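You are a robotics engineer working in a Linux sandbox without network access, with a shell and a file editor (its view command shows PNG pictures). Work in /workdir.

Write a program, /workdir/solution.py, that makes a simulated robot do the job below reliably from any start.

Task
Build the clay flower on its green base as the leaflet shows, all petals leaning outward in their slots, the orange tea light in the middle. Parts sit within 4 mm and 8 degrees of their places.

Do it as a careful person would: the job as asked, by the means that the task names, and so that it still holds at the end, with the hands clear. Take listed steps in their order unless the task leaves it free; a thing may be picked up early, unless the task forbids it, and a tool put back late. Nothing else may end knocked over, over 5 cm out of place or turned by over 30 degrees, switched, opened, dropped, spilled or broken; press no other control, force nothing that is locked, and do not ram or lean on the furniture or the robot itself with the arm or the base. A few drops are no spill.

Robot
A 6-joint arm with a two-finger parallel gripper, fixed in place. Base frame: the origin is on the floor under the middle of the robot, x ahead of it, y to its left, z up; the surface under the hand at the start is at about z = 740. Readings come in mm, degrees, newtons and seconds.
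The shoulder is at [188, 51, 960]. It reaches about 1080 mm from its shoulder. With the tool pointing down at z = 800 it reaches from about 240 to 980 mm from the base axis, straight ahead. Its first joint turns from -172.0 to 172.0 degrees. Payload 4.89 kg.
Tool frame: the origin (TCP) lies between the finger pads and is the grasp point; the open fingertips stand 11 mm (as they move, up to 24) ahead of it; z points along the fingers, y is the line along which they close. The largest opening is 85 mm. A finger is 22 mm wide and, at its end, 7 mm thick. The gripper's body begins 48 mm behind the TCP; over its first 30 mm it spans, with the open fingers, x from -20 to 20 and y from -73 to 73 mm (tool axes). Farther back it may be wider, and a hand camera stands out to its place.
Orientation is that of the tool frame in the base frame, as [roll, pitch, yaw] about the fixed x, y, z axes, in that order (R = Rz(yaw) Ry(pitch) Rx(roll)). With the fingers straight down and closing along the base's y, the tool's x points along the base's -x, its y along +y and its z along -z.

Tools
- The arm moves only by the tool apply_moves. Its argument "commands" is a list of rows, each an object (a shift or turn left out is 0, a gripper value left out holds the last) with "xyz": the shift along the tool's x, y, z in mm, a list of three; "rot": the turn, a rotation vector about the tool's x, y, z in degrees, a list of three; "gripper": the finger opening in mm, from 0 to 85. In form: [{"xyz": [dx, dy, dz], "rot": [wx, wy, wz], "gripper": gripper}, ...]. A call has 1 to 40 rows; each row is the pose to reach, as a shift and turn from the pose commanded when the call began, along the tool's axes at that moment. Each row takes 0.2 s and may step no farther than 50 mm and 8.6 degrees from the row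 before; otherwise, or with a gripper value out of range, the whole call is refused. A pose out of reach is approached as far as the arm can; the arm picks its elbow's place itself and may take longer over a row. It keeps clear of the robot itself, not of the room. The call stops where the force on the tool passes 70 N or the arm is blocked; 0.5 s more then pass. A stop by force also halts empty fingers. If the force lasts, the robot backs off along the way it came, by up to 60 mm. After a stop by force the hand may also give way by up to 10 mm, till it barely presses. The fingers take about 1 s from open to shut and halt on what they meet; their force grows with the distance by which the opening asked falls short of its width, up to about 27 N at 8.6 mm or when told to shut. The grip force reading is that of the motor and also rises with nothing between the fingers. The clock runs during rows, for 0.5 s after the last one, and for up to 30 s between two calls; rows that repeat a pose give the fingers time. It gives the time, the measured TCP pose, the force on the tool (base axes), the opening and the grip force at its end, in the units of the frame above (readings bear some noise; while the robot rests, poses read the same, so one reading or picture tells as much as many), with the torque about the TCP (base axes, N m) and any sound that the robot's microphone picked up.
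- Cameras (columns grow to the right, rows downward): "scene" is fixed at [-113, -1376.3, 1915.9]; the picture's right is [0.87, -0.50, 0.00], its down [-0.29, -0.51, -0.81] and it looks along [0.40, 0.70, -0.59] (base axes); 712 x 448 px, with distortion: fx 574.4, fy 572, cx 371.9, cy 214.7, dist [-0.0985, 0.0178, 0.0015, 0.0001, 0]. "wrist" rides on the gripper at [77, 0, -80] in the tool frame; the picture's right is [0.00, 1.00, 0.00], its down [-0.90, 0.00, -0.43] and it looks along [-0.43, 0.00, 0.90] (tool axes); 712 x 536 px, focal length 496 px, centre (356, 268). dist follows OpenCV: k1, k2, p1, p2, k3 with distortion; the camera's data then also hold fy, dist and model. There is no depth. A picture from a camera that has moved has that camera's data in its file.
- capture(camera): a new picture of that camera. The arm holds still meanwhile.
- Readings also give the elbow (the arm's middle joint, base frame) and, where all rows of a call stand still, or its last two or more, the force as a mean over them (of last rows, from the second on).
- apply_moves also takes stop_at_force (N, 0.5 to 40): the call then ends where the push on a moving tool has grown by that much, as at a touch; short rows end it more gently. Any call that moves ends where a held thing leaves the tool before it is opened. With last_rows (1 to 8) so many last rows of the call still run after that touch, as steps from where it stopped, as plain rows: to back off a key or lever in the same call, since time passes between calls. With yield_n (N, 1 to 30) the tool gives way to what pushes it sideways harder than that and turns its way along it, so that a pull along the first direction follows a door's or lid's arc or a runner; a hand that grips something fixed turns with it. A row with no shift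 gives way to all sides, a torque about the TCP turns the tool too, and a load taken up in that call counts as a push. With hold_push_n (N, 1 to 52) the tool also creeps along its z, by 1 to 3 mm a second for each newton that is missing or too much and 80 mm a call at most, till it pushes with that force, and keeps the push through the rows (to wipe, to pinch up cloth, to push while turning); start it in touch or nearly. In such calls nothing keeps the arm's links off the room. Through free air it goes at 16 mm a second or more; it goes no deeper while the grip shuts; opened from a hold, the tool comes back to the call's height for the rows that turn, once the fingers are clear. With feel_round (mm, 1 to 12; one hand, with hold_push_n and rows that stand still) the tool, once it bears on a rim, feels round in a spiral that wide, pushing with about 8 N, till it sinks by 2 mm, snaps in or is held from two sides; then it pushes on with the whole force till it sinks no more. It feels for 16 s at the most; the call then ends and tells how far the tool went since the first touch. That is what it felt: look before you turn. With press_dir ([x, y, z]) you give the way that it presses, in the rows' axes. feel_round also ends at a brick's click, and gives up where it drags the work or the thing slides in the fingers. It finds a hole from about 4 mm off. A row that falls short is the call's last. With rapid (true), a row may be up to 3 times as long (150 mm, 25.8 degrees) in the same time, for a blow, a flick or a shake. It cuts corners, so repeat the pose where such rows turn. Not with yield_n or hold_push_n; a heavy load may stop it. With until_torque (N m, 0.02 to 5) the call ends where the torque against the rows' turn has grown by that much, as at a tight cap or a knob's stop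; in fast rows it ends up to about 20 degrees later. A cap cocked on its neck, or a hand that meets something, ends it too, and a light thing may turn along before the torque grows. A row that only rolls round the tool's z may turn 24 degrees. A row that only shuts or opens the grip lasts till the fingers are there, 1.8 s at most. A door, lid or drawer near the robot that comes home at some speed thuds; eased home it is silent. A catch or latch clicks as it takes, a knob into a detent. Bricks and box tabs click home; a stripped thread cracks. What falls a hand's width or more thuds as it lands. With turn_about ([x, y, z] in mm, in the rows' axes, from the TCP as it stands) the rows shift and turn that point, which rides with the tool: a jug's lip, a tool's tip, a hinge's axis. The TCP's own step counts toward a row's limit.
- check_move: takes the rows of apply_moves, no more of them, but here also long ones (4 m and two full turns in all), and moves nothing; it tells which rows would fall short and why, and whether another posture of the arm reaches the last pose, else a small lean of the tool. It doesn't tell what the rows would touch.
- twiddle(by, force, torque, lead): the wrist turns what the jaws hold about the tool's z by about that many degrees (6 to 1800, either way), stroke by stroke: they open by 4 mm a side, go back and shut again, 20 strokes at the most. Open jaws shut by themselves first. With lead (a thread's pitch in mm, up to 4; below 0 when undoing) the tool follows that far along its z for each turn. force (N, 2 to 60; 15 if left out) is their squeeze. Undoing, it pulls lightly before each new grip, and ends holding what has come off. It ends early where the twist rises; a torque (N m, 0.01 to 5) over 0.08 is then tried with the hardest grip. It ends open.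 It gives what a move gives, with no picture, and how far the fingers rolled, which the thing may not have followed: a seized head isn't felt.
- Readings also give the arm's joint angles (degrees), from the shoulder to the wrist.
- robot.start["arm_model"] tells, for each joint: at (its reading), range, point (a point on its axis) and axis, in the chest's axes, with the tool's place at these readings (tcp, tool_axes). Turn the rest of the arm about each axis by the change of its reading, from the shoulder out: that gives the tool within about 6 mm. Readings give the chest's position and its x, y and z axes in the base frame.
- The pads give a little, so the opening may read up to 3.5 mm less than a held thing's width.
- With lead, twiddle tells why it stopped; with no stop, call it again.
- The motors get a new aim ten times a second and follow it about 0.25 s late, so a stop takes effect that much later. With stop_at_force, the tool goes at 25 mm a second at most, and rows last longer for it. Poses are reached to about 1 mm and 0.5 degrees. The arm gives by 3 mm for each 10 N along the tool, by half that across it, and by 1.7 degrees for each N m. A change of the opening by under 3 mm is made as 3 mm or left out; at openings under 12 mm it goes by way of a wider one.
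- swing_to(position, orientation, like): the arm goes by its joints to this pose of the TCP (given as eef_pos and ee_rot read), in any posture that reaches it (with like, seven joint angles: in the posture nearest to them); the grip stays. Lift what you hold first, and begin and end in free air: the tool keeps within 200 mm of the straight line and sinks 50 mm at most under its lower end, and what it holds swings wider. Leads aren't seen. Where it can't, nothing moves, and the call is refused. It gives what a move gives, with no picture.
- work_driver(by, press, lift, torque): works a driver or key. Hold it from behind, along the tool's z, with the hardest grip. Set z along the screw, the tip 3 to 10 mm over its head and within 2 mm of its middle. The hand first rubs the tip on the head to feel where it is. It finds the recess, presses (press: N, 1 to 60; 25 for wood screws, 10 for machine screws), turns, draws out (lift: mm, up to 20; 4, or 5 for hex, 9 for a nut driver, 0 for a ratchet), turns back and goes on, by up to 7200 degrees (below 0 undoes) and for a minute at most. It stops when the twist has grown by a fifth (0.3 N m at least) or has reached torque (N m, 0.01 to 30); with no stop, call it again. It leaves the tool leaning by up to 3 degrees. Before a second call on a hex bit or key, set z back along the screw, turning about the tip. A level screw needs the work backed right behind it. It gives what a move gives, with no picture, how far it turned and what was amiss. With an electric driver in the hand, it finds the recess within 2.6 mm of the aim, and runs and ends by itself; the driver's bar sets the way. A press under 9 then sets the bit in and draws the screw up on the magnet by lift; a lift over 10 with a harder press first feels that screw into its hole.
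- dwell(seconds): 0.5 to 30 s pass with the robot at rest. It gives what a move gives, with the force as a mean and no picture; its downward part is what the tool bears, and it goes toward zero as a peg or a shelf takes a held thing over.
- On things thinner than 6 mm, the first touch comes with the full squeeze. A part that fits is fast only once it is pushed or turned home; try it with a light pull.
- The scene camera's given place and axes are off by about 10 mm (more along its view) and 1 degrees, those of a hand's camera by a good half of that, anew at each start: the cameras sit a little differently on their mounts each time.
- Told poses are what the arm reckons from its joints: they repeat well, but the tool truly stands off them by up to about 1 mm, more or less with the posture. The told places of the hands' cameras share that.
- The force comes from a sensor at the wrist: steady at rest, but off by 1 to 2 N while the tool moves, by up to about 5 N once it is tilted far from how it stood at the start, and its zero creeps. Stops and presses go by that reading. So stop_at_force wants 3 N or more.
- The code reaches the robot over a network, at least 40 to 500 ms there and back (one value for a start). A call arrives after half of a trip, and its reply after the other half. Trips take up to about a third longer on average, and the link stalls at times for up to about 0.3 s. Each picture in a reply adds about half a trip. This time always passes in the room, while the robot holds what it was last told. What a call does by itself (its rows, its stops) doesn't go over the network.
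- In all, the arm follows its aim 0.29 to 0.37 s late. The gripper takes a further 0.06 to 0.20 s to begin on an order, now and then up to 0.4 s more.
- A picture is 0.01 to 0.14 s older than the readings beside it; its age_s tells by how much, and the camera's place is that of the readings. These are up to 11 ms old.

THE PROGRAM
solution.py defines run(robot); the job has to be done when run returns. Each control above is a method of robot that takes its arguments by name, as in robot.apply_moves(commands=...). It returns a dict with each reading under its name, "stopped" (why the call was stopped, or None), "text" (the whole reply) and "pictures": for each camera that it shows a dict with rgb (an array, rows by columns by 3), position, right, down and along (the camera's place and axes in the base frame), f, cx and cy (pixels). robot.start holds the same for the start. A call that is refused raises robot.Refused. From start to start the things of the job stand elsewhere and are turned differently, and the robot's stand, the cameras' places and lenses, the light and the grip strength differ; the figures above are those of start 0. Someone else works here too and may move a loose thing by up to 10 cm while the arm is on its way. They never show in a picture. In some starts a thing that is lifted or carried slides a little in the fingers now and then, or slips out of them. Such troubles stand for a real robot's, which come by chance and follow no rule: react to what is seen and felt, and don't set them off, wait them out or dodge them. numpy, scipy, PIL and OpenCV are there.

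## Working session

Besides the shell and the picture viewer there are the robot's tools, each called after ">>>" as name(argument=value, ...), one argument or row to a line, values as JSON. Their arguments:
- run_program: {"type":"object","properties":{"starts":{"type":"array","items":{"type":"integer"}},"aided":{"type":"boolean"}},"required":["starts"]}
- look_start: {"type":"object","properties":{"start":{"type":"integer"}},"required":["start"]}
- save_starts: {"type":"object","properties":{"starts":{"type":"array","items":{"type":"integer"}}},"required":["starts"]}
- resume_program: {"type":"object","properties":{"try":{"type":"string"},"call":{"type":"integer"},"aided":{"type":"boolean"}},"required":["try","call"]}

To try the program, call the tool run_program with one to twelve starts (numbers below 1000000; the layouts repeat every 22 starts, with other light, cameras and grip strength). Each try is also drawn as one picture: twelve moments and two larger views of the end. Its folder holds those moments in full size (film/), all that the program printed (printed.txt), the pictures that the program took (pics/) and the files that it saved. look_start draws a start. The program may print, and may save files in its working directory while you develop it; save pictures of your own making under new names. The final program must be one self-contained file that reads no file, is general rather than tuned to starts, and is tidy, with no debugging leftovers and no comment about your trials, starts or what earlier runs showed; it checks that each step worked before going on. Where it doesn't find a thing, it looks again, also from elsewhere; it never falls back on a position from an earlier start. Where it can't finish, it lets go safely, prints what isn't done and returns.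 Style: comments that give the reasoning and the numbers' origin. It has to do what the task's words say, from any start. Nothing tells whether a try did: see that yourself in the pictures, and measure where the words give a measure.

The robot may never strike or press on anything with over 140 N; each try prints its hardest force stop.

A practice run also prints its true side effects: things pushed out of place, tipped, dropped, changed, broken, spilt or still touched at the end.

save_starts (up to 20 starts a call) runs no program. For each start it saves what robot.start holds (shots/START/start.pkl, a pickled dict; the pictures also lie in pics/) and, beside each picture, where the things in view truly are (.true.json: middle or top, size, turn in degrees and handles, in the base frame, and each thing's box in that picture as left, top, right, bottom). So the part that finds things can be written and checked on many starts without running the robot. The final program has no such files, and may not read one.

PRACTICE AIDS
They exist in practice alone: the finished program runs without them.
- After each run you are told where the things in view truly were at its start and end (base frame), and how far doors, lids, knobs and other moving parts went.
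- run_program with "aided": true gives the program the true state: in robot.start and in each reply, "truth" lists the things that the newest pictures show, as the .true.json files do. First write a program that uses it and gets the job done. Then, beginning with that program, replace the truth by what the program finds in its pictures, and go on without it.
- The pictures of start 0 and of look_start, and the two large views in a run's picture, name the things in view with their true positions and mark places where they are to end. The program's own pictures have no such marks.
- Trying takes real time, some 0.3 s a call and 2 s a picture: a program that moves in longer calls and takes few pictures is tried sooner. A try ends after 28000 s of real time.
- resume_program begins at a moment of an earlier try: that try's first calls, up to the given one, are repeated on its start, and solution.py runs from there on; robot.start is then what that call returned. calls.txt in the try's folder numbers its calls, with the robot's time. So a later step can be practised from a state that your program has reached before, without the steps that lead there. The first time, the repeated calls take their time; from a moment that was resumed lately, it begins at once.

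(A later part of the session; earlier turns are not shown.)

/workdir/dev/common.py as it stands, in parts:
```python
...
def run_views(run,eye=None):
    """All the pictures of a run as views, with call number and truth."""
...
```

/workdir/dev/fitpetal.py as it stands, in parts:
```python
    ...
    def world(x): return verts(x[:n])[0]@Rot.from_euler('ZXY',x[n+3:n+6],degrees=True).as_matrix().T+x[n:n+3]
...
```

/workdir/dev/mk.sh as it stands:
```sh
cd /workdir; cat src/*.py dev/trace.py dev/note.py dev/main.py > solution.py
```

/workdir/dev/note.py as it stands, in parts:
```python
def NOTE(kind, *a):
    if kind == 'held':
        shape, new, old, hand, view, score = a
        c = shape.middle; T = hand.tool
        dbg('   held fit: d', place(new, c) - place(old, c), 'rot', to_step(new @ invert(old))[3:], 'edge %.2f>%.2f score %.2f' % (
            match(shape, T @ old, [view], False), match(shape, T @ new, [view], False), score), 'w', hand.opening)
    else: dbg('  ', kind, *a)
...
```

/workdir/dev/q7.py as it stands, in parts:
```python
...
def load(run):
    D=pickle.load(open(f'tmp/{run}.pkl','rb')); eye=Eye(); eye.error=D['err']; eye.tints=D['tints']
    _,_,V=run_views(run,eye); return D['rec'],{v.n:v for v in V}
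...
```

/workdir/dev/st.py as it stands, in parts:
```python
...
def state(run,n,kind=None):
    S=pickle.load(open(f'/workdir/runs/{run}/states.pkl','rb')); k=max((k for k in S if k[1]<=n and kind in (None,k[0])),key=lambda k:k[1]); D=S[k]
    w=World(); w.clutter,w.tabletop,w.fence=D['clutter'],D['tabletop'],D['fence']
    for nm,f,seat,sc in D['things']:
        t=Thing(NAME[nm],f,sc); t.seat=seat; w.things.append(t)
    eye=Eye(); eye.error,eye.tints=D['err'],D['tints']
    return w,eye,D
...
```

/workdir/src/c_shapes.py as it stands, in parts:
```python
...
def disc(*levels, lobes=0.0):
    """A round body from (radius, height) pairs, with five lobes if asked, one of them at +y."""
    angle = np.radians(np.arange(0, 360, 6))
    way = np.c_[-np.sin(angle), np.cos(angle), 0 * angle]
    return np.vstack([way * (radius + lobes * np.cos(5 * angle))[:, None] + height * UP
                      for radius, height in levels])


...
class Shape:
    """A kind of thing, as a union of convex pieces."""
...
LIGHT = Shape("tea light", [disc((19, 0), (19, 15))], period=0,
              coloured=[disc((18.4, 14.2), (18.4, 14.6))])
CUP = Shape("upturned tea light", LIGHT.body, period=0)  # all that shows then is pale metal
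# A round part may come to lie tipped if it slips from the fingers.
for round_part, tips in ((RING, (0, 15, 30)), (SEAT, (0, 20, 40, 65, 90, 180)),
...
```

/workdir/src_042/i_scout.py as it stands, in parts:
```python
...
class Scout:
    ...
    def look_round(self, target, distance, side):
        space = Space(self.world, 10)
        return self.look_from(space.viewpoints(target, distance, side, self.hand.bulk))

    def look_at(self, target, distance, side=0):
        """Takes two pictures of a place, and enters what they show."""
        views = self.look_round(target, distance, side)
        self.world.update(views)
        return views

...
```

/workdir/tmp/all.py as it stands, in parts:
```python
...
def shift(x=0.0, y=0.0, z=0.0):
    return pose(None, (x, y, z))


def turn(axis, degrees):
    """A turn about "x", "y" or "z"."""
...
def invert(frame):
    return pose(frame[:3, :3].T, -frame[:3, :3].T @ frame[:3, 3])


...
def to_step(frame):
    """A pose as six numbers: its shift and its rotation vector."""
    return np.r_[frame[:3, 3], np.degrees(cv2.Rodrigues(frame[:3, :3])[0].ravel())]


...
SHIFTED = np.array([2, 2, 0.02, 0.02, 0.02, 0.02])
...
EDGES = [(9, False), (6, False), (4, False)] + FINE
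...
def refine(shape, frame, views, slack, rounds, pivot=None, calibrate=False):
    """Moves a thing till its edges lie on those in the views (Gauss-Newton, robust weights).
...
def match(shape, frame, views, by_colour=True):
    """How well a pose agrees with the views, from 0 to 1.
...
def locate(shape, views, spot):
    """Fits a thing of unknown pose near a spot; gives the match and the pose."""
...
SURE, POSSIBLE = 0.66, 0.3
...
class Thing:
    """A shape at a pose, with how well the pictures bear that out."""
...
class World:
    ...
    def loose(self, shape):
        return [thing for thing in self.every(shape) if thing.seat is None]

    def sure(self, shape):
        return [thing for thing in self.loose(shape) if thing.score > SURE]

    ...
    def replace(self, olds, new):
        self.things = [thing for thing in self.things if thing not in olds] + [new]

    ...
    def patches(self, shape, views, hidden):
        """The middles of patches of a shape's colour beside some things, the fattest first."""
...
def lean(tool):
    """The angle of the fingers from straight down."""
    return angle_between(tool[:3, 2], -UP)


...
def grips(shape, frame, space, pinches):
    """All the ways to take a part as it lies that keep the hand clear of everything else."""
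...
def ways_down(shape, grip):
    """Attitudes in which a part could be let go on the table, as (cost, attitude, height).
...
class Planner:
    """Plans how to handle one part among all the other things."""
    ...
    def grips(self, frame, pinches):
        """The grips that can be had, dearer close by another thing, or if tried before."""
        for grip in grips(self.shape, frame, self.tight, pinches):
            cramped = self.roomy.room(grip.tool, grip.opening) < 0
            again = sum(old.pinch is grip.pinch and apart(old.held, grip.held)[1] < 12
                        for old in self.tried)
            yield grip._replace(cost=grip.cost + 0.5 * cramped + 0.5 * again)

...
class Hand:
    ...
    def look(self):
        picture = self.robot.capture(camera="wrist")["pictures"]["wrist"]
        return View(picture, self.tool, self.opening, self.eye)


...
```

```bash
cd /workdir; cat src/i_scout.py src/j_job.py
```

```text
# ---------------------------------------------------------------- looking round

def base_in_scene(picture):
    """A rough place of the base: the fattest green patch that the scene camera shows."""
    red, blue, _ = colours(picture["rgb"])
    # The base has 0.57 less red and 0.37 less blue than the table, and half of that under glare.
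    green = (red < np.median(red) - 0.22) & (blue < np.median(blue) - 0.05)
    depth = cv2.distanceTransform(solid(green).view(np.uint8), cv2.DIST_L2, 5)
    centre = picture["cx"], picture["cy"]
    camera = Pinhole(camera_pose(picture), picture["f"], centre, green.shape)
    return camera.meet(cv2.minMaxLoc(depth)[3], TABLE + 20)


def polar(azimuth, radius, height=0.0):
    """A place over the table, seen from the arm's first joint."""
    return grounded(SHOULDER) + radius * heading(azimuth) + height * UP


class Scout:
    """Keeps the world up to date by looking."""

    def __init__(self, hand, world):
        self.hand, self.world = hand, world
        self.cells = []  # the middles of the patches of table that one picture covers

    def go(self, goal, opening=WIDE):
        self.hand.travel(Space.airy(self.world), goal, opening)

    def look_from(self, tools):
        """Takes a picture from each of these poses that the hand can get to."""
        space, views = Space(self.world, 10), []
        tools = [tool for tool in tools if space.room(tool, *self.hand.bulk) > 20]
        while tools:  # the nearest first
            tools.sort(key=lambda tool: -abs(joints_for(tool) - self.hand.joints).max())
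            with contextlib.suppress(Bumped):  # a picture from short of the pose is of use too
                self.go(tools.pop())
            views.append(self.hand.look().without(self.hand.carried))
        return views

    def look_round(self, target, distance, side):
        space = Space(self.world, 10)
        return self.look_from(space.viewpoints(target, distance, side, self.hand.bulk))

    def look_at(self, target, distance, side=0):
        """Takes two pictures of a place, and enters what they show."""
        views = self.look_round(target, distance, side)
        self.world.update(views)
        return views

    def find_base(self):
        """Looks where the scene camera shows the base, and else to both sides of the hand."""
        seen = base_in_scene(self.hand.robot.start["pictures"]["scene"])
        spots = [seen] if 350 < np.linalg.norm((seen - SHOULDER)[:2]) < 900 else []
        spots += [polar(outward(self.hand.tool[:3, 3]) + swing, 620) for swing in (0, -40, 40)]
        for spot in spots:
            for view in self.look_from([view_pose(spot, 480, outward(spot), 15)]):
                self.hand.eye.tints = [view.tint()]
                for patch in self.world.patches(BASE, [view], []):
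                    score, frame = locate(BASE, [view], patch)
                    if score > POSSIBLE:
                        self.world.things.append(Thing(BASE, frame))
                        return
        raise Stuck("the green base can't be found")

    def calibrate(self):
        """Fits the error of the camera's mount to views of the base from far, near and askew."""
        for _ in range(3):
            middle, azimuth = self.world.base.middle, outward(self.world.base.middle)
            aside = 110 * heading(azimuth + 90)
            views = self.look_from([
                view_pose(middle + offset, distance, azimuth + swing, slant)
                for offset, distance, swing, slant in [
                    (0, 450, 0, 10), (aside, 330, 0, 10), (-aside, 330, 0, 10),
                    (0, 220, 90, 15), (0, 220, -90, 15), (0, 240, 0, 45)]])
            frame = refine(BASE, self.world.base.frame, views, ON_TABLE, WIDELY, calibrate=True)
            frame = max((frame @ turn("z", angle) for angle in range(0, 72, 6)),
                        key=lambda turned: match(BASE, turned, views))
            frame = refine(BASE, frame, views, ON_TABLE, ROUGH, calibrate=True)
            frame = turned_to_slots(BASE, frame, views)
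            self.world.base.frame = refine(BASE, frame, views, ON_TABLE, FINE * 2, calibrate=True)
            if min(match(BASE, self.world.base.frame, [view]) for view in views) > 0.55:
                return
            self.hand.eye.error = np.eye(4)  # the base was moved between the pictures
            self.world.things.remove(self.world.base)
            self.find_base()
        raise Stuck("the pictures of the base don't agree")

    def survey(self):
        """Finds the base, the leaflet, the parts and whatever else stands among them."""
        self.find_base()
        azimuth = outward(self.world.base.middle)
        ways = azimuth - 32, azimuth, azimuth + 32  # so that neighbouring pictures overlap
        # All these poses are over the height of the leaflet, the tallest thing.
        above = self.look_from([view_pose(polar(way, radius), 520, way, slant)
                                for way in ways for radius, slant in ((460, 8), (820, 25))])
        ahead = self.look_from([view_pose(polar(way, 960, 120), 590, way, 48) for way in ways])
        self.hand.eye.tints = [view.tint() for view in above]
        self.world.find_leaflet(ahead + above, self.world.base.middle)  # roughly, to keep off it
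        self.calibrate()
        for view in above + ahead:
            view.aim()
        self.world.find_leaflet(ahead + above, self.world.base.middle)
        self.world.update(above)
        self.world.find_clutter(above, ahead)
        self.world.mark_out()
        self.cells = [polar(way, radius) for way in ways for radius in (460, 820)]
        # The work may reach farther to one side of the base than those pictures do.
        for swing, radius in itertools.product((-64, 64, -96, 96), (460, 820)):
            cell = polar(azimuth + swing, radius)
            if any(np.linalg.norm(thing.middle - cell) < 330 for thing in self.world.things
                   if thing.score > SURE and thing.shape is not LEAFLET):
                self.cells.append(cell)
                self.world.find_clutter(self.look_at(cell, 500), above + ahead)
                self.world.mark_out()

    def search(self, shape, near, side):
        """Looks for a missing part, first near a place; tells whether one has turned up."""
        known = len(self.world.sure(shape))
        for cell in [near] + sorted(self.cells, key=lambda cell: np.linalg.norm(cell - near)):
            self.look_at(cell, 420, side)
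            if len(self.world.sure(shape)) > known:
                return True
        return False

    def measure(self, part, side):
        """Looks closely at a part; gives the part that lies there now, or None."""
        world, shape, spot = self.world, part.shape, part.middle
        views = self.look_at(spot, 230, side)
        if part in world.things and not part.shown_by(views, 0.9):
            world.things.remove(part)  # out of reach, so not a part of this job
        part = max((part for part in world.near(shape, spot, 25) if part.seat is None),
                   key=lambda part: part.score, default=None)
        # A doubtful part takes more views, and so does a tipped one, which may lie in many ways.
        if part and part.score < (0.78 if flatness(shape, part.frame) < LEVEL else SURE):
            views = part.shown_by(views + self.look_round(spot, 230, side + 120))
            if views:
                fits = settle(shape, part.frame, views), locate(shape, views, part.middle)
                part.score, part.frame = max(fits, key=lambda fit: fit[0])
        return part

    def inspect(self):
        """Measures the flower anew; a part that no views show in its place is loose again."""
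        world = self.world
        # The ring is hidden under the other parts, and can't leave its peg without them.
        doubted = [part for part in world.flower if part.shape is not RING] or world.flower
        found = None
        for distance, side in (280, 0), (420, 60), (280, -60):
            views = self.look_round(world.base.middle + 20 * UP, distance, side)
            if world.fit_flower(views):
                found = views
                NOTE("parts", *["%s %.2f/0/0" % (part.shape.name[:2], world.evidence(part.shape, part.frame, views)) for part in doubted])
                doubted = [part for part in doubted
                           if world.evidence(part.shape, part.frame, views) < IN_PLACE]
                if not doubted:
                    return views
                NOTE("ALERT doubt", len(doubted))
        if found is None:
            raise Stuck("the flower can't be found")
        for part in doubted:
            part.seat, part.score = None, POSSIBLE
        return found


# ---------------------------------------------------------------- the job

HOME = 4  # mm over its seat within which a part is in; the shallowest socket is 6.5 mm deep
# A part slides in over its chamfers from about 1.3 mm off. Where it doesn't, it is tried round
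# about, first along the seat's y, since that is what the camera tells least well.
ROUND_ABOUT = [[(0, 0), (0, 2), (0, -2)], [(0, 0), (1.7, 0), (-1.7, 0)], [(0, 0), (0, 4), (0, -4)]]


class Builder:
    """Does the job, one part after the other."""

    def __init__(self, robot):
        self.hand, self.world = Hand(robot), World()
        self.scout = Scout(self.hand, self.world)
        self.tried, self.pushes = [], 0  # what has been done so far to bring in the next part
        self.last_seen = None  # where a part was last
        self.last_grip = None  # how the part in the hand was taken

    def build(self):
        """Each go brings in a part, moves one, or learns where one is; few parts take three."""
        self.scout.survey()
        self.last_seen = self.world.base.middle
        goes, setbacks = collections.Counter(), collections.Counter()
        while self.world.lacking():
            shape, stage = self.world.lacking()[0], len(self.world.flower)
            goes[stage] += 1
            if goes[stage] == 1:
                self.tried, self.pushes = [], 0
            elif goes[stage] > 20:
                raise Stuck(f"a {shape.name} won't go into its place")
            try:
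                if self.hand.load:  # the last go has failed
                    self.put_back()
                    self.scout.inspect()
                self.handle(self.choose(shape, side=(-60, 0, 60)[goes[stage] % 3]))
            except Dropped:
                print(f"A {shape.name} has slipped out of the fingers; looking for it.")
                NOTE("dropped", self.hand.tool[:3, 3])
                self.recover(shape)
            except Bumped:
                print("The arm is held up on its way; backing off.")
                NOTE("bumped", self.hand.tool[:3, 3])
                self.hand.rise(HOVER)
            except Stuck:  # measured anew from another side, things may look better
                NOTE("ALERT stuck", sys.exc_info()[1])
                setbacks[stage] += 1
                if setbacks[stage] == 3:
                    raise

    def give_up(self, trouble):
        """Tells what is missing, and leaves the hand empty and clear of the table."""
        print(f"Not done: {trouble}.")
        for shape in self.world.lacking():
            print(f"Not built in: {shape.count - len(self.world.built(shape))} x {shape.name}")
        with contextlib.suppress(Stuck, self.hand.robot.Refused):
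            if self.hand.load:
                self.put_back()
        with contextlib.suppress(Stuck, self.hand.robot.Refused):
            if self.hand.load:  # with no way back, it goes onto whatever is under it
                self.hand.lower(shift(z=TABLE - self.hand.tool[2, 3]) @ self.hand.tool)
                self.hand.let_go(self.last_grip.opening)
            self.hand.rise(max(0, TABLE + 200 - self.hand.tool[2, 3]))

    def recover(self, shape):
        """Looks for a part that has slipped out; over the flower it may have fallen into place."""
        world = self.world
        self.last_seen = grounded(self.hand.tool[:3, 3])
        self.hand.rise(HOVER)
        if np.linalg.norm(self.last_seen - world.base.middle) < 160:
            views = self.scout.inspect()
            for seat in world.seats(shape):  # as it wasn't felt to go in, it has to match well
                if world.evidence(shape, seated(shape, seat), views) > IN_PLACE + 0.12:
                    world.build_in(shape, seat)
                    return
        self.scout.search(shape, self.last_seen, 0)

    def handle(self, part):
        """Takes a part into the flower, or else to where it is easier to take."""
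        planner = Planner(self.world, part, self.tried)
        cost, grip, seat = planner.building(part.frame)
        # After three grips in vain, the way that the part lies is likely at fault.
        move = planner.moving() if cost > HARD or len(self.tried) % 4 == 3 else None
        if move:
            grip, release = move
            cost = grip.cost
        stroke = planner.pushing(self.pushes, cost) if cost > HARD + self.pushes else None
        if stroke:
            self.pushes += 1
            self.push(part, *stroke)
            return
        if grip is None:
            raise Stuck(f"there is no way to grip a {part.shape.name}")
        self.tried.append(grip)
        if not self.take(part, grip):
            return
        if move:
            self.set_down(release, tolerance=12)
        elif self.build_in(seat):
            self.scout.inspect()

    def ease(self, part):
        """A cost for taking a part next; easy ones go first, which makes room for the rest."""
        planner = Planner(self.world, part)
        cost = planner.building(part.frame)[0]
        if cost > HARD:
            cost = HARD + min((grip.cost for grip in planner.grips(part.frame, part.shape.pinches)),
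                              default=np.inf)
        # The flower grows to 105 mm in radius, and would hem in what lies on or beside it.
        distance = np.linalg.norm((part.middle - self.world.base.middle)[:2])
        return cost - 2 * HARD * (distance < 175) - 2 * HARD * (distance < 100)

    def choose(self, shape, side):
        """A loose part whose pose has just been measured from close by."""
        world, scout = self.world, self.scout
        for searches in range(4):
            for _ in range(2 * shape.count):
                if world.sure(shape):
                    part = min(world.sure(shape), key=self.ease)
                    self.last_seen = part.middle
                    part = scout.measure(part, side)
                    if part and part.score > SURE:
                        return part
            side += 75
            if not scout.search(shape, self.last_seen, side):
                # In shade or half hidden, a part matches poorly, but better than a chance patch.
                doubtful = sorted(world.loose(shape), key=lambda part: -part.score)[:5]
                best = max(filter(None, (scout.measure(part, side) for part in doubtful)),
                           key=lambda part: part.score, default=None)
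                if best in world.things and best.score > 0.55 - 0.05 * searches:
                    return best
        raise Stuck(f"a {shape.name} can't be found")

    def approach(self, part, tool, opening):
        """Brings the hand over a pose; tells whether the part still lies there."""
        self.scout.go(shift(z=HOVER) @ tool, opening)
        views = [self.hand.look()]
        frame = refine(part.shape, part.frame, views, SHIFTED, EDGES[1:])
        NOTE("before", to_step(invert(part.frame) @ frame)[:3], "%.2f" % match(part.shape, frame, views, False))
        return match(part.shape, frame, views, False) > 0.4  # 0.2 by chance

    def push(self, part, start, end):
        """Pushes a part out of a corner with the shut fingertips."""
        hand = self.hand
        if not self.approach(part, start, 0):
            return
        if not hand.lower(start):
            hand.feel(end, 6)
            NOTE("ALERT push", end[:3, 3] - start[:3, 3], hand.tool[:3, 3] - start[:3, 3], lean(start))
            part.frame = shift(*(hand.tool - start)[:2, 3]) @ part.frame
            hand.move(shift(*5 * unit((start - end)[:3, 3])) @ hand.tool)
        hand.rise(HOVER)

    def take(self, part, grip):
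        """Picks a part up; tells whether it is in the hand."""
        hand, shape = self.hand, part.shape
        if not self.approach(part, grip.tool, grip.opening):
            return False
        if hand.lower(grip.tool):
            if hand.tool[2, 3] > grip.tool[2, 3] + 3:  # a finger has landed on something
                hand.rise(HOVER)
                return False
            hand.rise(GAP)
        hand.grip(grip.width - 12)  # from 8.6 mm short of the width, the squeeze is full
        if hand.empty or abs(hand.opening - grip.width) > 6:  # the pads give by up to 3.5 mm
            hand.grip(grip.opening)
            hand.rise(HOVER)
            return False
        held = invert(hand.tool) @ part.frame  # but the fingers have centred it between them
        held[1, 3] -= place(held, [grip.pinch.one, grip.pinch.other])[:, 1].mean()
        hand.load, self.last_grip = Thing(shape, held), grip
        self.world.things.remove(part)
        hand.rise(HOVER)
        return True

    def set_down(self, release, tolerance):
        """Lets the part go at a pose, unless it meets something too high over it."""
        hand = self.hand
        self.scout.go(shift(z=HOVER) @ release)
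        hand.lower(shift(z=-0.5) @ release)
        if hand.tool[2, 3] < release[2, 3] + tolerance:
            self.world.things.append(hand.let_go(self.last_grip.opening))
            hand.move(hand.tool @ shift(z=-30))

    def put_back(self):
        self.set_down(self.last_grip.tool, tolerance=np.inf)

    def build_in(self, seat):
        """Carries the part over its seat, aims by a last picture, and tells whether it went in."""
        hand, world, shape = self.hand, self.world, self.hand.load.shape
        seat = invert(world.base.frame) @ seat
        for attempt, offsets in enumerate(ROUND_ABOUT):
            if attempt > 0:
                self.scout.inspect()
            # Aiming halfway between a slot of the ring and its right place turns the ring back.
            aim = between(np.eye(4), world.play, 0.5 * (shape is SMALL)) @ seat
            self.scout.go(shift(z=HOVER) @ world.base.frame @ aim @ invert(hand.load.frame))
            view = hand.look()
            score, held = fit_in_hand(shape, hand.load.frame, view)
            NOTE("held", shape, held, hand.load.frame, hand, view, score)
            if score < 0.4:
                break  # there is no telling how it sits in the fingers
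            hand.load.frame = held
            whole, views = world.joined(world.flower), [view.without(hand.carried)]
            base = refine(whole, world.base.frame, views, SHIFTED, EDGES[1:])
            score = match(whole, base, views, False)
            NOTE("there", "%.2f" % score, to_step(invert(world.base.frame) @ base)[[0, 1, 5]], "blind" * int(blind(shape, held)))
            if score < 0.4 and attempt == 0:
                continue  # the flower seems to have been moved
            # The arm errs by up to 1 mm, and so does the camera with it.
            target = (base if score > 0.6 and not blind(shape, held) else world.base.frame) @ aim
            goal = target @ invert(held)
            if Space(world, 1).room(goal, hand.opening + RELEASE) < -4:
                break  # it has slid so far that the hand would meet the flower
            if self.insert(goal, target, offsets):
                hand.let_go(max(self.last_grip.width, hand.opening) + RELEASE)
                world.build_in(shape, world.base.frame @ seat)
                hand.rise(HOVER + 10)
                return True
        return False

    def insert(self, goal, target, offsets):
        """Lowers the part by feel; tells whether it went all the way down."""
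        hand, free = self.hand, self.hand.force
        if hand.lower(shift(z=20) @ goal):
            hand.rise(HOVER)
            return False
        for x, y in offsets:
            aim = shift(*target[:3, :3] @ (x, y, 0)) @ goal
            hand.move(shift(z=hand.tool[2, 3] - aim[2, 3]) @ aim)
            for _ in range(3):
                hand.feel(shift(z=-6) @ aim, 7, step=1.2)
                height, sideways = hand.tool[2, 3] - goal[2, 3], (hand.force - free) * (1, 1, 0)
                NOTE("insert", (x, y), place(invert(target), place(hand.tool, hand.load.frame[:3, 3])), target[:3, :3].T @ (hand.force - free))
                if height < 1 or np.linalg.norm(sideways) < 1.5:
                    break
                # It rubs on one side. The arm gives by 0.15 mm/N, and the fingers as much again.
                aim = shift(*0.3 * sideways) @ aim
                hand.move(shift(z=height) @ aim)
            if height < HOME:
                return True
            hand.move(shift(z=18) @ aim)
        hand.rise(HOVER)
        return False


def run(robot):
    builder = Builder(robot)
    try:
        builder.build()
    except Exception as trouble:  # whatever has gone wrong, no part may stay in the hand
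        builder.give_up(trouble)
```

```bash
cd /workdir; cat dev/mkresume.py; echo ------; cat dev/inject.py; echo -----; cat dev/w9.py; echo ----; cat dev/st.py; echo ---; cat dev/main.py; echo ---; cat dev/common.py; ls runs; cat dev/trace.py dev/note.py
```

```text
"""mkresume.py RUN CALL : a dev build that goes on from a stored state"""
import sys,pickle,os,base64,zlib,numpy as np
run,n=sys.argv[1],int(sys.argv[2])
p=f'/workdir/runs/{run}/states.pkl'
if os.path.exists(p):
    S=pickle.load(open(p,'rb')); k=max((k for k in S if k[1]<=n),key=lambda k:k[1]); print('state',k); D=S[k]
else: D=pickle.load(open(f'/workdir/tmp/w_{run}.pkl','rb'))
os.system('sh /workdir/dev/mk.sh')
open('/workdir/solution.py','a').write("""
import base64, zlib
_D = pickle.loads(zlib.decompress(base64.b64decode(%r)))
def _survey(self):
    w, D = self.world, _D; NAME = {s.name: s for s in PARTS + (BASE, BOARD, LEAFLET)}
    w.clutter, w.tabletop, w.fence = D['clutter'], D['tabletop'], D['fence']
    for n, f, seat, sc in D['things']:
        t = Thing(NAME[n], f, sc); t.seat = seat; w.things.append(t)
    self.hand.eye.error, self.hand.eye.tints = D['err'], D['tints']; self.hand.asked = D.get('asked', 85)
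    self.cells = D.get('cells') or [polar(outward(w.base.middle) + s, r) for s in (-32, 0, 32) for r in (460, 820)]
Scout.survey = _survey
""" % base64.b64encode(zlib.compress(pickle.dumps(D))))
------


# ======== development only: lets go of parts over the flower
_ins = Builder.insert; _done = set(); _rng = []
def _insert(self, goal, target, offsets):
    if not _rng: _rng.append(np.random.default_rng(int(abs(self.hand.eye.error[0, 3]) * 1e4)))
    rng, stage, hand = _rng[0], len(self.world.flower), self.hand
    if stage not in _done and rng.random() < 0.3:
        _done.add(stage)
        off = np.r_[rng.normal(0, 14, 2), rng.uniform(0, 40)]
        hand.move(shift(*off) @ hand.tool); name = hand.load.shape.name
        hand.let_go(hand.opening + 12); dbg('   ALERT injected', name, off)
        raise Dropped('injected')
    _done.add(stage)
    return _ins(self, goal, target, offsets)
Builder.insert = _insert
-----
exec(open('/workdir/dev/st.py').read())
w,eye,D=state('031_start0',10**6); _,log,V=run_views('031_start0',eye)
c=np.array([777,-66,747.]); rows=[]
for pieces in ([disc((19,14.5),(19,15))],[disc((18.6,14.6),(18.6,15))],[disc((19,12),(18.6,15))]):
  for att in (0,),(0,20):
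    CUP.pieces=pieces; CUP.attitudes=[CUP.rest]+[turn('x',a) for a in att[1:]]; probes.cache_clear(); r=[]
    for a,b in zip(V,V[1:]):
        if 186<a.n<420 and b.n-a.n<5 and a.sees(c[None])[0] and b.sees(c[None])[0]:
            s,f=locate(CUP,[a,b],c+(5,5,0)); r.append('%.2f/%.0f'%(s,angle_between(f[:3,2],UP)))
    print(*r)
----
exec(open('/workdir/dev/common.py').read())
NAME={s.name:s for s in PARTS+(BASE,BOARD,LEAFLET)}
def NOTE(*a): pass
def state(run,n,kind=None):
    S=pickle.load(open(f'/workdir/runs/{run}/states.pkl','rb')); k=max((k for k in S if k[1]<=n and kind in (None,k[0])),key=lambda k:k[1]); D=S[k]
    w=World(); w.clutter,w.tabletop,w.fence=D['clutter'],D['tabletop'],D['fence']
    for nm,f,seat,sc in D['things']:
        t=Thing(NAME[nm],f,sc); t.seat=seat; w.things.append(t)
    eye=Eye(); eye.error,eye.tints=D['err'],D['tints']
    return w,eye,D
def nearest(w,p,shape=None): return min((t for t in w.things if shape in (None,t.shape)),key=lambda t:np.linalg.norm(t.middle[:2]-p[:2]))
def crop(im,v,p,r=70,size=210):
    u=v.project(np.array(p,float)); r=r*v.scale(np.array(p,float))
    M=np.array([[size/2/r,0,size/2-u[0]*size/2/r],[0,size/2/r,size/2-u[1]*size/2/r]])
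    return cv2.warpAffine(np.ascontiguousarray(im),M,(size,size))
---
_run = run
def run(robot):
    rec = Recorder(robot)
    try: _run(rec)
    except Exception: print(traceback.format_exc()[-600:]); dbg(traceback.format_exc())
    rec.save(); pickle.dump(STATES, open('states.pkl', 'wb'))
---
import glob,pickle,time,sys,os
_src=''.join(open(f).read() for f in sorted(glob.glob('/workdir/src/*.py')))
open('/workdir/tmp/all.py','w').write(_src)
exec(compile(_src,'/workdir/tmp/all.py','exec'))
np.set_printoptions(suppress=True,linewidth=170,precision=2)
KIND={'clay flower base':BASE,'clay petal ring':RING,'clay candle seat':SEAT,'orange tea light':LIGHT,'small clay petal':SMALL,'large clay petal':LARGE,'flower leaflet':LEAFLET,'small petal drying board':BOARD,'large petal drying board':BOARD}
def true_pose(t):
    s=KIND[t['name']]; R=turn('z',t['yaw']+(36 if s is RING else 0))@turn('x',-t['tilt'])
    if s is LEAFLET: return s.on_table(turn('z',t['yaw'])@s.rest,np.array(t['centre'])-29*heading(t['yaw']+90))
    return shift(*(np.array(t['centre'])-place(R,s.middle)))@R
def draw(view,things,scale=1):
    im=view.rgb[:,:,::-1].copy()
    for s,f in things:
        p,n=visible_edges(s,f,view,True)
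        for u in view.project(p): im[int(round(u[1])),int(round(u[0]))]=(255,255,0) if s is not SMALL else (255,0,0)
    return im
def sheet(ims,name='tmp/a.png',cols=3,scale=1):
    ims=list(ims)
    while len(ims)%cols: ims.append(ims[0]*0)
    im=np.vstack([np.hstack(ims[i:i+cols]) for i in range(0,len(ims),cols)])
    cv2.imwrite(name,cv2.resize(im,None,fx=scale,fy=scale,interpolation=cv2.INTER_AREA))
PAL={BASE:(0,160,0),RING:(120,255,160),SEAT:(0,255,255),LIGHT:(0,100,255),BOARD:(30,80,140),LARGE:(255,0,255),LEAFLET:(255,120,0),SMALL:(255,255,255)}
def classes(v):
    im=np.zeros_like(v.rgb); im[v.mask('table')]=70
    for s,c in PAL.items(): im[v.mask(s)]=c
    im[~v.clear]=im[~v.clear]//3+np.uint8([0,0,60])
    return im
def load007(s):
    L=pickle.load(open(f'/workdir/runs/007_start{s}/log.pkl','rb')); eye=Eye()
    V=[(l['tag'],View(l['pic'],l['tool'],l['grip'],eye)) for l in L[1:]]
    sv=[v for t,v in V if t=='survey']; eye.tints=[v.tint() for v in sv]
    truth=list(L[0]['start']['truth'])
    for l in L[1:]:
        for t in l['truth']:
            if t['name'] in KIND and not any(u['name']==t['name'] and np.linalg.norm(np.subtract(u['centre'],t['centre']))<8 for u in truth): truth.append(t)
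    return eye,V,sv,truth,L

def topmap(w,truth=()):
    im=np.zeros((1000,1000,3),np.uint8); P=lambda p:(np.clip((500-p[...,1]/2.4).astype(int),0,999),np.clip((870-p[...,0]/1.6).astype(int),0,999))
    P=lambda p:(np.clip((750-p[...,0]/2).astype(int),0,999),np.clip((550-p[...,1]/2).astype(int),0,999))
    for c in w.clutter:
        for dx in (0,2):
            for dy in (0,2): im[P(c+(dx,dy,0))]=np.clip((c[:,2:]-740)*1.5+30,0,255)*[.3,.3,1]
    for t in w.things: im[P(place(t.frame,t.shape.skin))]=np.array(PAL[t.shape])*(1 if t.score>SURE else .4)
    cv2.circle(im,(550,720),40,(99,99,99),1)
    return im[50:900]

def dbg(*a): print(*a)
class Diverged(Exception): pass
class Replay:
    """Feeds a recorded run back; stops where the program asks for something else."""
    Refused=ValueError
    def __init__(s,run,strict=True,until=10**9):
        s.start,s.log=pickle.load(open(f'/workdir/runs/{run}/log.pkl','rb')); s.n=0; s.truth=s.start.get('truth') or []; s.strict=strict; s.until=until
    def _do(s,name,kw):
        if s.n>=min(len(s.log),s.until) or s.log[s.n][0]!=name: raise Diverged(s.n)
        _,k,r=s.log[s.n]
        if s.strict and name=='apply_moves' and np.abs(np.subtract(k['commands'][-1]['xyz'],kw['commands'][-1]['xyz'])).max()>8: raise Diverged(s.n)
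        s.n+=1
        r=dict(r); r['pictures']={c:dict(v,rgb=cv2.imdecode(v['rgb'],1)) for c,v in r['pictures'].items()}
        if r.get('truth'): s.truth=r['truth']
        return r
    def apply_moves(s,**kw): return s._do('apply_moves',kw)
    def capture(s,**kw): return s._do('capture',kw)
def run_views(run,eye=None):
    """All the pictures of a run as views, with call number and truth."""
    start,log=pickle.load(open(f'/workdir/runs/{run}/log.pkl','rb')); eye=eye or Eye(); V=[]; last=start
    for n,(name,kw,r) in enumerate(log,1):
        if name=='capture':
            p=dict(r['pictures']['wrist']); p['rgb']=cv2.imdecode(p['rgb'],1)
            v=View(p,pose(Rotation.from_euler('xyz',last['ee_rot'],degrees=True).as_matrix(),last['eef_pos']),last['gripper_width'],eye); v.n=n; v.truth=r.get('truth'); V.append(v)
        else: last=r
    return start,log,V
002_start1
004_start0
005_start0
006_start4
007_start0
007_start10
007_start12
007_start13
007_start16
007_start19
007_start21
007_start3
007_start7
008_start0
009_start2
009_start5
010_start8
011_start8
012_start20
013_start8
014_start0
015_start0
016_start0
016_start1
016_start2
017_start3
018_start3
018_start4
018_start5
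018_start6
019_start13
019_start16
019_start19
019_start7
020_start19
021_start13
021_start16
021_start21
021_start7
022_start7
023_start10
023_start13
023_start17
023_start20
023_start8
024_start0
024_start1
024_start10
024_start2
025_start10
025_start11
025_start12
025_start14
025_start15
025_start9
026_start10
026_start14
026_start18
026_start19
026_start30
026_start39
027_start47
027_start48
027_start49
027_start50
027_start51
027_start53
027_start55
027_start56
027_start57
027_start60
027_start64
027_start65
028_start64
029_start9
030_start67
030_start68
030_start70
030_start72
030_start73
030_start74
030_start75
030_start86
031_start0
031_start1
031_start2
031_start3
032_start10
033_start107
033_start108
033_start76
033_start93
033_start95
033_start97
034_start110
034_start111
034_start112
034_start113
034_start114
034_start116
035_start116
042_start224
042_start228
042_start241
042_start256
042_start271
042_start273
042_start283
042_start313


# ======== development only: records every reply, so that a run can be replayed offline
import pickle, sys, time, traceback
np.set_printoptions(suppress=True, linewidth=170, precision=2)
_DBG = open('dbg.txt', 'w')
def dbg(*a): print(*a, file=_DBG, flush=True)
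class Recorder:
    def __init__(s, robot):
        s.robot, s.start, s.log, s.Refused = robot, robot.start, [], robot.Refused
        s.truth = robot.start.get('truth') or []
    def _do(s, name, kw):
        r = getattr(s.robot, name)(**kw)
        keep = dict(r); keep['pictures'] = {k: dict(v, rgb=cv2.imencode('.png', v['rgb'])[1]) for k, v in r['pictures'].items()}
        s.log.append((name, kw, keep))
        if r.get('truth'): s.truth = r['truth']
        t = r['text']
        if r.get('stopped') and 'as much as was asked' not in r['stopped'] or 'sound' in t.lower() or 'heard' in t or 'out of reach' in t or 'leant' in t:
            dbg('   #%d' % len(s.log), 'F', r.get('force'), r.get('stopped'), '|', ' '.join(l for l in t.split('\n') if 'sound' in l or 'out of reach' in l or 'leant' in l or 'heard' in l)[:200])
        return r
    def apply_moves(s, **kw): return s._do('apply_moves', kw)
    def capture(s, **kw): return s._do('capture', kw)
    def dwell(s, **kw): return s._do('dwell', kw)
    def save(s): pickle.dump((s.start, s.log), open('log.pkl', 'wb'))


def NOTE(kind, *a):
    if kind == 'held':
        shape, new, old, hand, view, score = a
        c = shape.middle; T = hand.tool
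        dbg('   held fit: d', place(new, c) - place(old, c), 'rot', to_step(new @ invert(old))[3:], 'edge %.2f>%.2f score %.2f' % (
            match(shape, T @ old, [view], False), match(shape, T @ new, [view], False), score), 'w', hand.opening)
    else: dbg('  ', kind, *a)
def _wrap(cls, name, say):
    f = getattr(cls, name)
    def g(self, *a, **k):
        r = f(self, *a, **k)
        rec = self.hand.robot
        dbg('#%d t%.0f' % (getattr(rec, 'n', None) or len(rec.log), self.hand.reply['t']), name, say(self, r, *a, **k)); return r
    setattr(cls, name, g)
def _tilt(f): return '%.0f' % angle_between(f[:3, 2], UP)
_wrap(Builder, 'choose', lambda s, r, *a, **k: (r.shape.name, r.middle.round().tolist(), 'tilt', _tilt(r.frame), 'score %.2f' % r.score))
_wrap(Builder, 'take', lambda s, r, part, g, *a: '%s toll %.1f cost %.2f lean %.0f cam %.1f width %.1f/%.1f open %.0f' % (r, g.pinch.toll, g.cost, lean(g.tool), g.tool[2, 0], g.width, s.hand.opening, g.opening))
_wrap(Builder, 'build_in', lambda s, r, *a: 'HOLDING' if s.hand.load else len(s.world.flower))
_wrap(Builder, 'set_down', lambda s, r, rel, **k: ('HOLDING' if s.hand.load else s.world.things[-1].middle.round().tolist(), k))
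_wrap(Scout, 'search', lambda s, r, shape, near, *a: (shape.name, near))
_wrap(Scout, 'inspect', lambda s, r: '')
_wrap(Scout, 'survey', lambda s, r: ([len([t for t in s.world.every(k) if t.score > SURE]) for k in (BASE,) + PARTS + (BOARD, LEAFLET)], 'calib', to_step(s.hand.eye.error).round(1).tolist(),
      'unsure', [(t.shape.name, t.middle[:2].round().tolist(), round(float(t.score), 2)) for t in s.world.things if t.score <= SURE]))
_wrap(Builder, 'push', lambda s, r, *a: '')
STATES = {}
def _state(b):
    w = b.world
    return dict(things=[(t.shape.name, t.frame.copy(), None if t.seat is None else t.seat.copy(), t.score) for t in w.things], clutter=list(w.clutter), tabletop=w.tabletop, fence=w.fence,
                tool=b.hand.tool, joints=b.hand.joints, err=b.hand.eye.error, tints=b.hand.eye.tints, cells=b.scout.cells, asked=b.hand.asked)
def _snap(cls, name):
    f = getattr(cls, name)
    def g(self, *a, **k):
        rec = self.hand.robot; STATES[(name, getattr(rec, 'n', None) or len(rec.log))] = _state(self); return f(self, *a, **k)
    setattr(cls, name, g)
_snap(Builder, 'choose'); _snap(Builder, 'handle')
```

```bash
cd /workdir; python - <<'E'
import re
def sub(f,a,b):
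    s=open(f).read(); assert s.count(a)==1,(f,a,s.count(a)); open(f,'w').write(s.replace(a,b))
sub('src/c_shapes.py','''CUP = Shape("upturned tea light", LIGHT.body, period=0)  # all that shows then is pale metal
''','''# Upside down, the tea light shows nothing but the pale metal bottom of its cup.
CUP = Shape("upturned tea light", LIGHT.body, period=0, coloured=[disc((18.6, 14.6), (18.6, 15))])
''')
sub('src/i_scout.py','''    def search(self, shape, near, side):
        """Looks for a missing part, first near a place; tells whether one has turned up."""
        known = len(self.world.sure(shape))
        for cell in [near] + sorted(self.cells, key=lambda cell: np.linalg.norm(cell - near)):
            self.look_at(cell, 420, side)
            if len(self.world.sure(shape)) > known:
                return True
        return False
''','''    def sweep(self, near, side):
        """Looks at a place and then at ever farther cells; gives the views of each in turn."""
        for cell in [near] + sorted(self.cells, key=lambda cell: np.linalg.norm(cell - near)):
            yield self.look_at(cell, 420, side)

    def search(self, shape, near, side):
        """Looks for a missing part, first near a place; tells whether one has turned up."""
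        known = len(self.world.sure(shape))
        return any(len(self.world.sure(shape)) > known for _ in self.sweep(near, side))

    def find_upturned(self, near, side):
        """The tea light, if it has landed upside down and lies among the work; else None."""
        for views in self.sweep(near, side):
            for spot in self.world.patches(CUP, views, self.world.things)[:2]:
                if locate(CUP, views, spot)[0] > 0.5:  # a white petal matches with 0.45 at most
                    score, frame = locate(CUP, self.look_round(spot, 230, side), spot)
                    if score > SURE:
                        light = Thing(LIGHT, frame @ shift(z=15) @ turn("x", 180), score)
                        self.world.replace(self.world.loose(LIGHT), light)
                        return light
        return None
''')
sub('src/j_job.py','''            if not scout.search(shape, self.last_seen, side):
''','''            if not scout.search(shape, self.last_seen, side):
                if shape is LIGHT and (part := scout.find_upturned(self.last_seen, side)):
                    return part
''')
sub('src/j_job.py','''        views = [self.hand.look()]
        frame = refine(part.shape, part.frame, views, SHIFTED, EDGES[1:])
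        NOTE("before", to_step(invert(part.frame) @ frame)[:3], "%.2f" % match(part.shape, frame, views, False))
        return match(part.shape, frame, views, False) > 0.4  # 0.2 by chance
''','''        shape, views = part.shape.whole, [self.hand.look()]
        frame = refine(shape, part.frame, views, SHIFTED, EDGES[1:])
        NOTE("before", to_step(invert(part.frame) @ frame)[:3], "%.2f" % match(shape, frame, views, False))
        return match(shape, frame, views, False) > 0.4  # 0.2 by chance
''')
E
grep -n "" runs/031_start0/dbg.txt | sed -n 1,60p | cut -c1-170; python - <<'E'
import pickle
S=pickle.load(open('/workdir/runs/031_start0/states.pkl','rb')); print(list(S))
E
```

```text
1:#63 t120 survey ([1, 0, 1, 1, 5, 5, 2, 1], 'calib', [-0.2, -3.3, -2.2, -0.5, 0.4, -0.1], 'unsure', [('ring', [322.0, 11.0], 0.5), ('tea light', [535.0, -847.0], 0.54), 
2:#74 t136 search ('ring', array([679.27, -94.31, 756.51]))
3:#80 t147 choose ('ring', [322.0, 12.0, 756.0], 'tilt', '0', 'score 0.77')
4:   before [-0.28 -0.47  0.  ] 0.77
5:#85 t162 take True toll 0.0 cost 0.30 lean 15 cam 0.3 width 35.4/35.6 open 55
6:   held fit: d [ 0.91 -0.14 -1.18] rot [0.04 0.87 0.01] edge 0.62>0.90 score 0.90 w 35.6
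7:   there 0.96 [0.17 0.1  0.  ] 
8:   insert (0, 0) [-0.47  0.11  1.27] [0.36 0.53 2.3 ]
9:#94 t181 build_in 1
10:   base [ 0.08 -0.01 -0.04] 0.88
11:   ring [-0.43 -0.44  0.16] 0.85
12:   parts ri 0.77/0.6/1
13:#101 t189 inspect 
14:#108 t203 choose ('candle seat', [506.0, -412.0, 751.0], 'tilt', '0', 'score 0.84')
15:   before [ 0.21 -0.2  -0.  ] 0.96
16:#114 t217 take True toll 0.0 cost 0.25 lean 0 cam -0.0 width 47.0/46.8 open 67
17:   held fit: d [-0.26 -0.27 -0.94] rot [0.13 1.07 7.88] edge 0.79>0.95 score 0.94 w 46.8
18:   there 0.90 [0.   0.06 0.  ] 
19:   ALERT injected candle seat [ -0.64 -16.24  15.13]
20:   dropped [ 678.1 -110.2  878.9]
21:   base [ 0.14 -0.01 -0.05] 0.86
22:   ring [-0.42 -0.41  0.17] 0.77
23:   parts ri 0.64/0.5/0
24:#128 t236 inspect 
25:#135 t248 search ('candle seat', array([ 678.1, -110.2,  740. ]))
26:#141 t258 choose ('candle seat', [667.0, -127.0, 786.0], 'tilt', '37', 'score 0.83')
27:   before [ 0.33  0.11 -0.1 ] 0.93
28:#147 t272 take True toll 0.0 cost 0.43 lean 18 cam -0.2 width 47.0/46.8 open 67
29:   held fit: d [-0.65 -0.52  0.04] rot [0.51 0.   0.26] edge 0.95>0.96 score 0.96 w 46.8
30:   there 0.97 [ 0.01 -0.09 -0.  ] 
31:   insert (0, 0) [ 0.66 -0.05  0.67] [ 0.09 -0.35  0.8 ]
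32:#156 t291 build_in 2
33:   base [ 0.05 -0.1  -0.05] 0.88
34:   ring [-0.42  0.21  0.33] 0.86
35:   parts ca 0.80/1.1/0
36:#163 t300 inspect 
37:#170 t313 choose ('tea light', [486.0, -71.0, 748.0], 'tilt', '0', 'score 0.93')
38:   before [0.02 0.03 0.  ] 0.89
39:#176 t327 take True toll 0.0 cost 0.31 lean 0 cam 0.0 width 38.0/38.5 open 58
40:   held fit: d [-0.12 -0.18  0.28] rot [0.28 1.66 0.23] edge 0.72>0.34 score 0.95 w 38.5
41:   there 0.92 [0.1  0.06 0.  ] 
42:   ALERT injected tea light [24.13  6.17  2.61]
43:   dropped [703.1 -88.4 881.2]
44:   base [ 0.11 -0.04 -0.13] 0.87
45:   ring [-0.4   0.24  0.31] 0.84
46:   parts ca 0.82/1.0/0
47:#190 t345 inspect 
48:#251 t471 search ('tea light', array([703.1, -88.4, 740. ]))
49:#311 t593 search ('tea light', array([703.1, -88.4, 740. ]))
50:#388 t773 search ('tea light', array([703.1, -88.4, 740. ]))
51:#447 t896 search ('tea light', array([703.1, -88.4, 740. ]))
52:#514 t1051 search ('tea light', array([703.1, -88.4, 740. ]))
53:   ALERT stuck a tea light can't be found
54:#600 t1234 search ('tea light', array([703.1, -88.4, 740. ]))
55:#667 t1378 search ('tea light', array([703.1, -88.4, 740. ]))
56:#727 t1511 search ('tea light', array([703.1, -88.4, 740. ]))
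57:#785 t1625 search ('tea light', array([703.1, -88.4, 740. ]))
58:   ALERT stuck a tea light can't be found
59:#850 t1767 search ('tea light', array([703.1, -88.4, 740. ]))
60:#920 t1923 search ('tea light', array([703.1, -88.4, 740. ]))
[('choose', 63), ('handle', 80), ('choose', 101), ('handle', 108), ('choose', 135), ('handle', 141), ('choose', 163), ('handle', 170), ('choose', 251), ('choose', 540), ('choose', 791)]
```

```bash
cd /workdir; cat > dev/x1.py <<'E'
exec(open('/workdir/dev/st.py').read())
for p in sorted(glob.glob('/workdir/runs/0[34][23]_start*/states.pkl')):
    run=p.split('/')[-2]; S=pickle.load(open(p,'rb'))
    ks=[k for k in S if k[0]=='handle' and sum(t[2] is not None for t in S[k]['things'])==2]
    if not ks: continue
    k=ks[0]; w,eye,D=state(run,k[1],'handle'); _,log,V=run_views(run,eye)
    v=min((v for v in V if v.n>k[1]),key=lambda v:v.n); part=max(w.loose(LIGHT),key=lambda t:t.score); r=[]
    for sh in LIGHT,LIGHT.whole:
        f=refine(sh,part.frame,[v],SHIFTED,EDGES[1:]); r.append('%.2f'%match(sh,f,[v],False))
        g=shift(40,0)@part.frame; f=refine(sh,g,[v],SHIFTED,EDGES[1:]); r.append('(%.2f)'%match(sh,f,[v],False))
    print(run,*r)
E
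python dev/x1.py; python dev/mkresume.py 031_start0 251
```

```text
033_start107 0.93 (0.17) 0.74 (0.19)
033_start108 0.87 (0.35) 0.81 (0.36)
033_start76 0.85 (0.20) 0.73 (0.25)
033_start93 0.92 (0.30) 0.70 (0.33)
033_start95 0.81 (0.10) 0.75 (0.18)
033_start97 0.85 (0.16) 0.73 (0.24)
042_start224 0.86 (0.12) 0.71 (0.15)
042_start228 0.95 (0.29) 0.72 (0.31)
042_start241 0.99 (0.18) 0.65 (0.21)
042_start256 0.85 (0.14) 0.75 (0.17)
042_start271 0.91 (0.08) 0.71 (0.16)
042_start273 0.82 (0.12) 0.78 (0.17)
042_start283 0.82 (0.15) 0.80 (0.19)
042_start313 0.82 (0.28) 0.85 (0.32)
state ('choose', 251)
```

>>> resume_program(
  try="031_start0",
  call=251,
  aided=true,
)

```text
start 0: the program ran to its end; ended at 1514 s after 522 calls; force stops 0; side effects: none; picture: runs/043_start0/film.png
truly, at the start (base frame, mm): clay flower base middle [678.0, -95.0, 756.0], turned 122.0 degrees; clay petal ring middle [322.0, 12.0, 755.0], turned 112.0 degrees; clay candle seat middle [506.0, -411.0, 751.0], turned 147.0 degrees; orange tea light middle [486.0, -71.0, 747.0], turned -178.0 degrees; large clay petal middle [521.0, 373.0, 743.0], turned -50.0 degrees; large clay petal middle [627.0, 70.0, 754.0], turned -15.0 degrees; large clay petal middle [804.0, 331.0, 743.0], turned 99.0 degrees; large clay petal middle [477.0, 87.0, 743.0], turned 141.0 degrees; large clay petal middle [768.0, 67.0, 743.0], turned -175.0 degrees; small clay petal middle [860.0, -334.0, 744.0], turned -116.0 degrees; small clay petal middle [778.0, -299.0, 744.0], turned -151.0 degrees; small clay petal middle [560.0, -259.0, 744.0], turned -68.0 degrees; small clay petal middle [658.0, -600.0, 744.0], turned -163.0 degrees; small clay petal middle [402.0, -276.0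, 744.0], turned 64.0 degrees
truly, at the end (base frame, mm): clay flower base middle [678.0, -95.0, 756.0], turned 122.0 degrees; clay petal ring middle [679.0, -94.0, 776.0], turned 122.0 degrees; clay candle seat middle [679.0, -94.0, 793.0], turned 118.0 degrees; orange tea light middle [777.0, -66.0, 747.0], turned 41.0 degrees; large clay petal middle [521.0, 373.0, 743.0], turned -50.0 degrees; large clay petal middle [627.0, 70.0, 754.0], turned -15.0 degrees; large clay petal middle [804.0, 331.0, 743.0], turned 99.0 degrees; large clay petal middle [477.0, 87.0, 743.0], turned 141.0 degrees; large clay petal middle [768.0, 67.0, 743.0], turned -175.0 degrees; small clay petal middle [860.0, -334.0, 744.0], turned -116.0 degrees; small clay petal middle [778.0, -299.0, 744.0], turned -151.0 degrees; small clay petal middle [560.0, -259.0, 744.0], turned -68.0 degrees; small clay petal middle [658.0, -600.0, 744.0], turned -163.0 degrees; small clay petal middle [402.0, -276.0, 744.0], turned 64.0 degrees; flower leaflet middle [917.0, -59.0, 873.0], turned -90.0 degrees; large petal drying board middle [664.0, 192.0, 750.0], turned -90.0 degrees
Not done: there is no way to grip a tea light.
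Not built in: 1 x tea light
Not built in: 5 x small petal
Not built in: 5 x large petal
```

```bash
cd /workdir; cat runs/043_start0/dbg.txt | cut -c1-170; cat > dev/x2.py <<'E'
exec(open('/workdir/dev/st.py').read())
w,eye,D=state('043_start0',10**6,'handle'); part=w.loose(LIGHT)[0]; print(part.frame, part.middle)
P=Planner(w,part)
G=sorted(P.grips(part.frame,LIGHT.pinches),key=lambda g:-lean(g.tool))
print(len(G))
for g in G[:12]: print('%.2f lean %.0f toll %.1f'%(g.cost,lean(g.tool),g.pinch.toll),[(round(a,2),round(c,1)) for a,b,c in ways_down(LIGHT,g)])
E
python dev/x2.py
```

```text
#60 t595 search ('tea light', array([679.27, -94.31, 756.51]))
#210 t898 search ('tea light', array([679.27, -94.31, 756.51]))
#222 t922 choose ('tea light', [778.0, -65.0, 746.0], 'tilt', '177', 'score 0.75')
   ALERT stuck there is no way to grip a tea light
#289 t1055 search ('tea light', array([777.79, -65.44, 746.1 ]))
#299 t1076 choose ('tea light', [778.0, -65.0, 747.0], 'tilt', '177', 'score 0.81')
   ALERT stuck there is no way to grip a tea light
#365 t1214 search ('tea light', array([777.8 , -65.45, 746.68]))
#510 t1492 search ('tea light', array([777.8 , -65.45, 746.68]))
#521 t1510 choose ('tea light', [778.0, -66.0, 746.0], 'tilt', '178', 'score 0.88')
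   ALERT stuck there is no way to grip a tea light
[[  1.    -0.01  -0.02 777.87]
 [ -0.01  -1.     0.04 -65.85]
 [ -0.02  -0.04  -1.   753.69]
 [  0.     0.     0.     1.  ]] [777.7  -65.58 746.2 ]
0
```

```bash
cd /workdir; cat >> dev/x2.py <<'E'
for t in w.things:
    if np.linalg.norm((t.middle-part.middle)[:2])<150: print(t.shape.name,t.middle,t.score)
print([c.mean(0) for c in w.clutter])
E
python dev/x2.py; cat dev/pics.py; ls runs/043_start0/pics | tail -8
```

```text
[[  1.    -0.01  -0.02 777.87]
 [ -0.01  -1.     0.04 -65.85]
 [ -0.02  -0.04  -1.   753.69]
 [  0.     0.     0.     1.  ]] [777.7  -65.58 746.2 ]
0
base [679.27 -94.31 756.51] 1.0
leaflet [890.91 -58.51 872.54] 1.0
large petal [767.75  66.23 743.48] 0.8996493353030995
ring [679.27 -94.31 776.51] 1.0
candle seat [679.27 -94.3  793.01] 1.0
small petal [777.82 -63.45 761.03] 0.5053081405716453
tea light [777.7  -65.58 746.2 ] 0.8769828040930598
[array([1047.36,  157.31,  798.92]), array([1015.99, -750.54,  812.05]), array([1010.77, -661.81,  782.69]), array([ 961.96, -524.4 ,  797.28]), array([ 552.97, -793.26,  773.56]), array([359.74, 639.23, 761.11])]
"""pics.py RUN n1 n2 ... : sheet of the pictures nearest after these call numbers"""
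exec(open('/workdir/dev/common.py').read())
_,log,V=run_views(sys.argv[1]); ims=[]
for n in map(int,sys.argv[2:]):
    v=min([v for v in V if v.n>=n] or V[-1:],key=lambda v:v.n); im=v.rgb[:,:,::-1].copy(); cv2.putText(im,str(v.n),(5,25),0,.8,(255,255,255),2); ims.append(im)
sheet(ims,cols=2 if len(ims)<5 else 3,scale=.9 if len(ims)<5 else .62)
825_wrist.json
825_wrist.png
828_wrist.json
828_wrist.png
830_wrist.json
830_wrist.png
833_wrist.json
833_wrist.png
```

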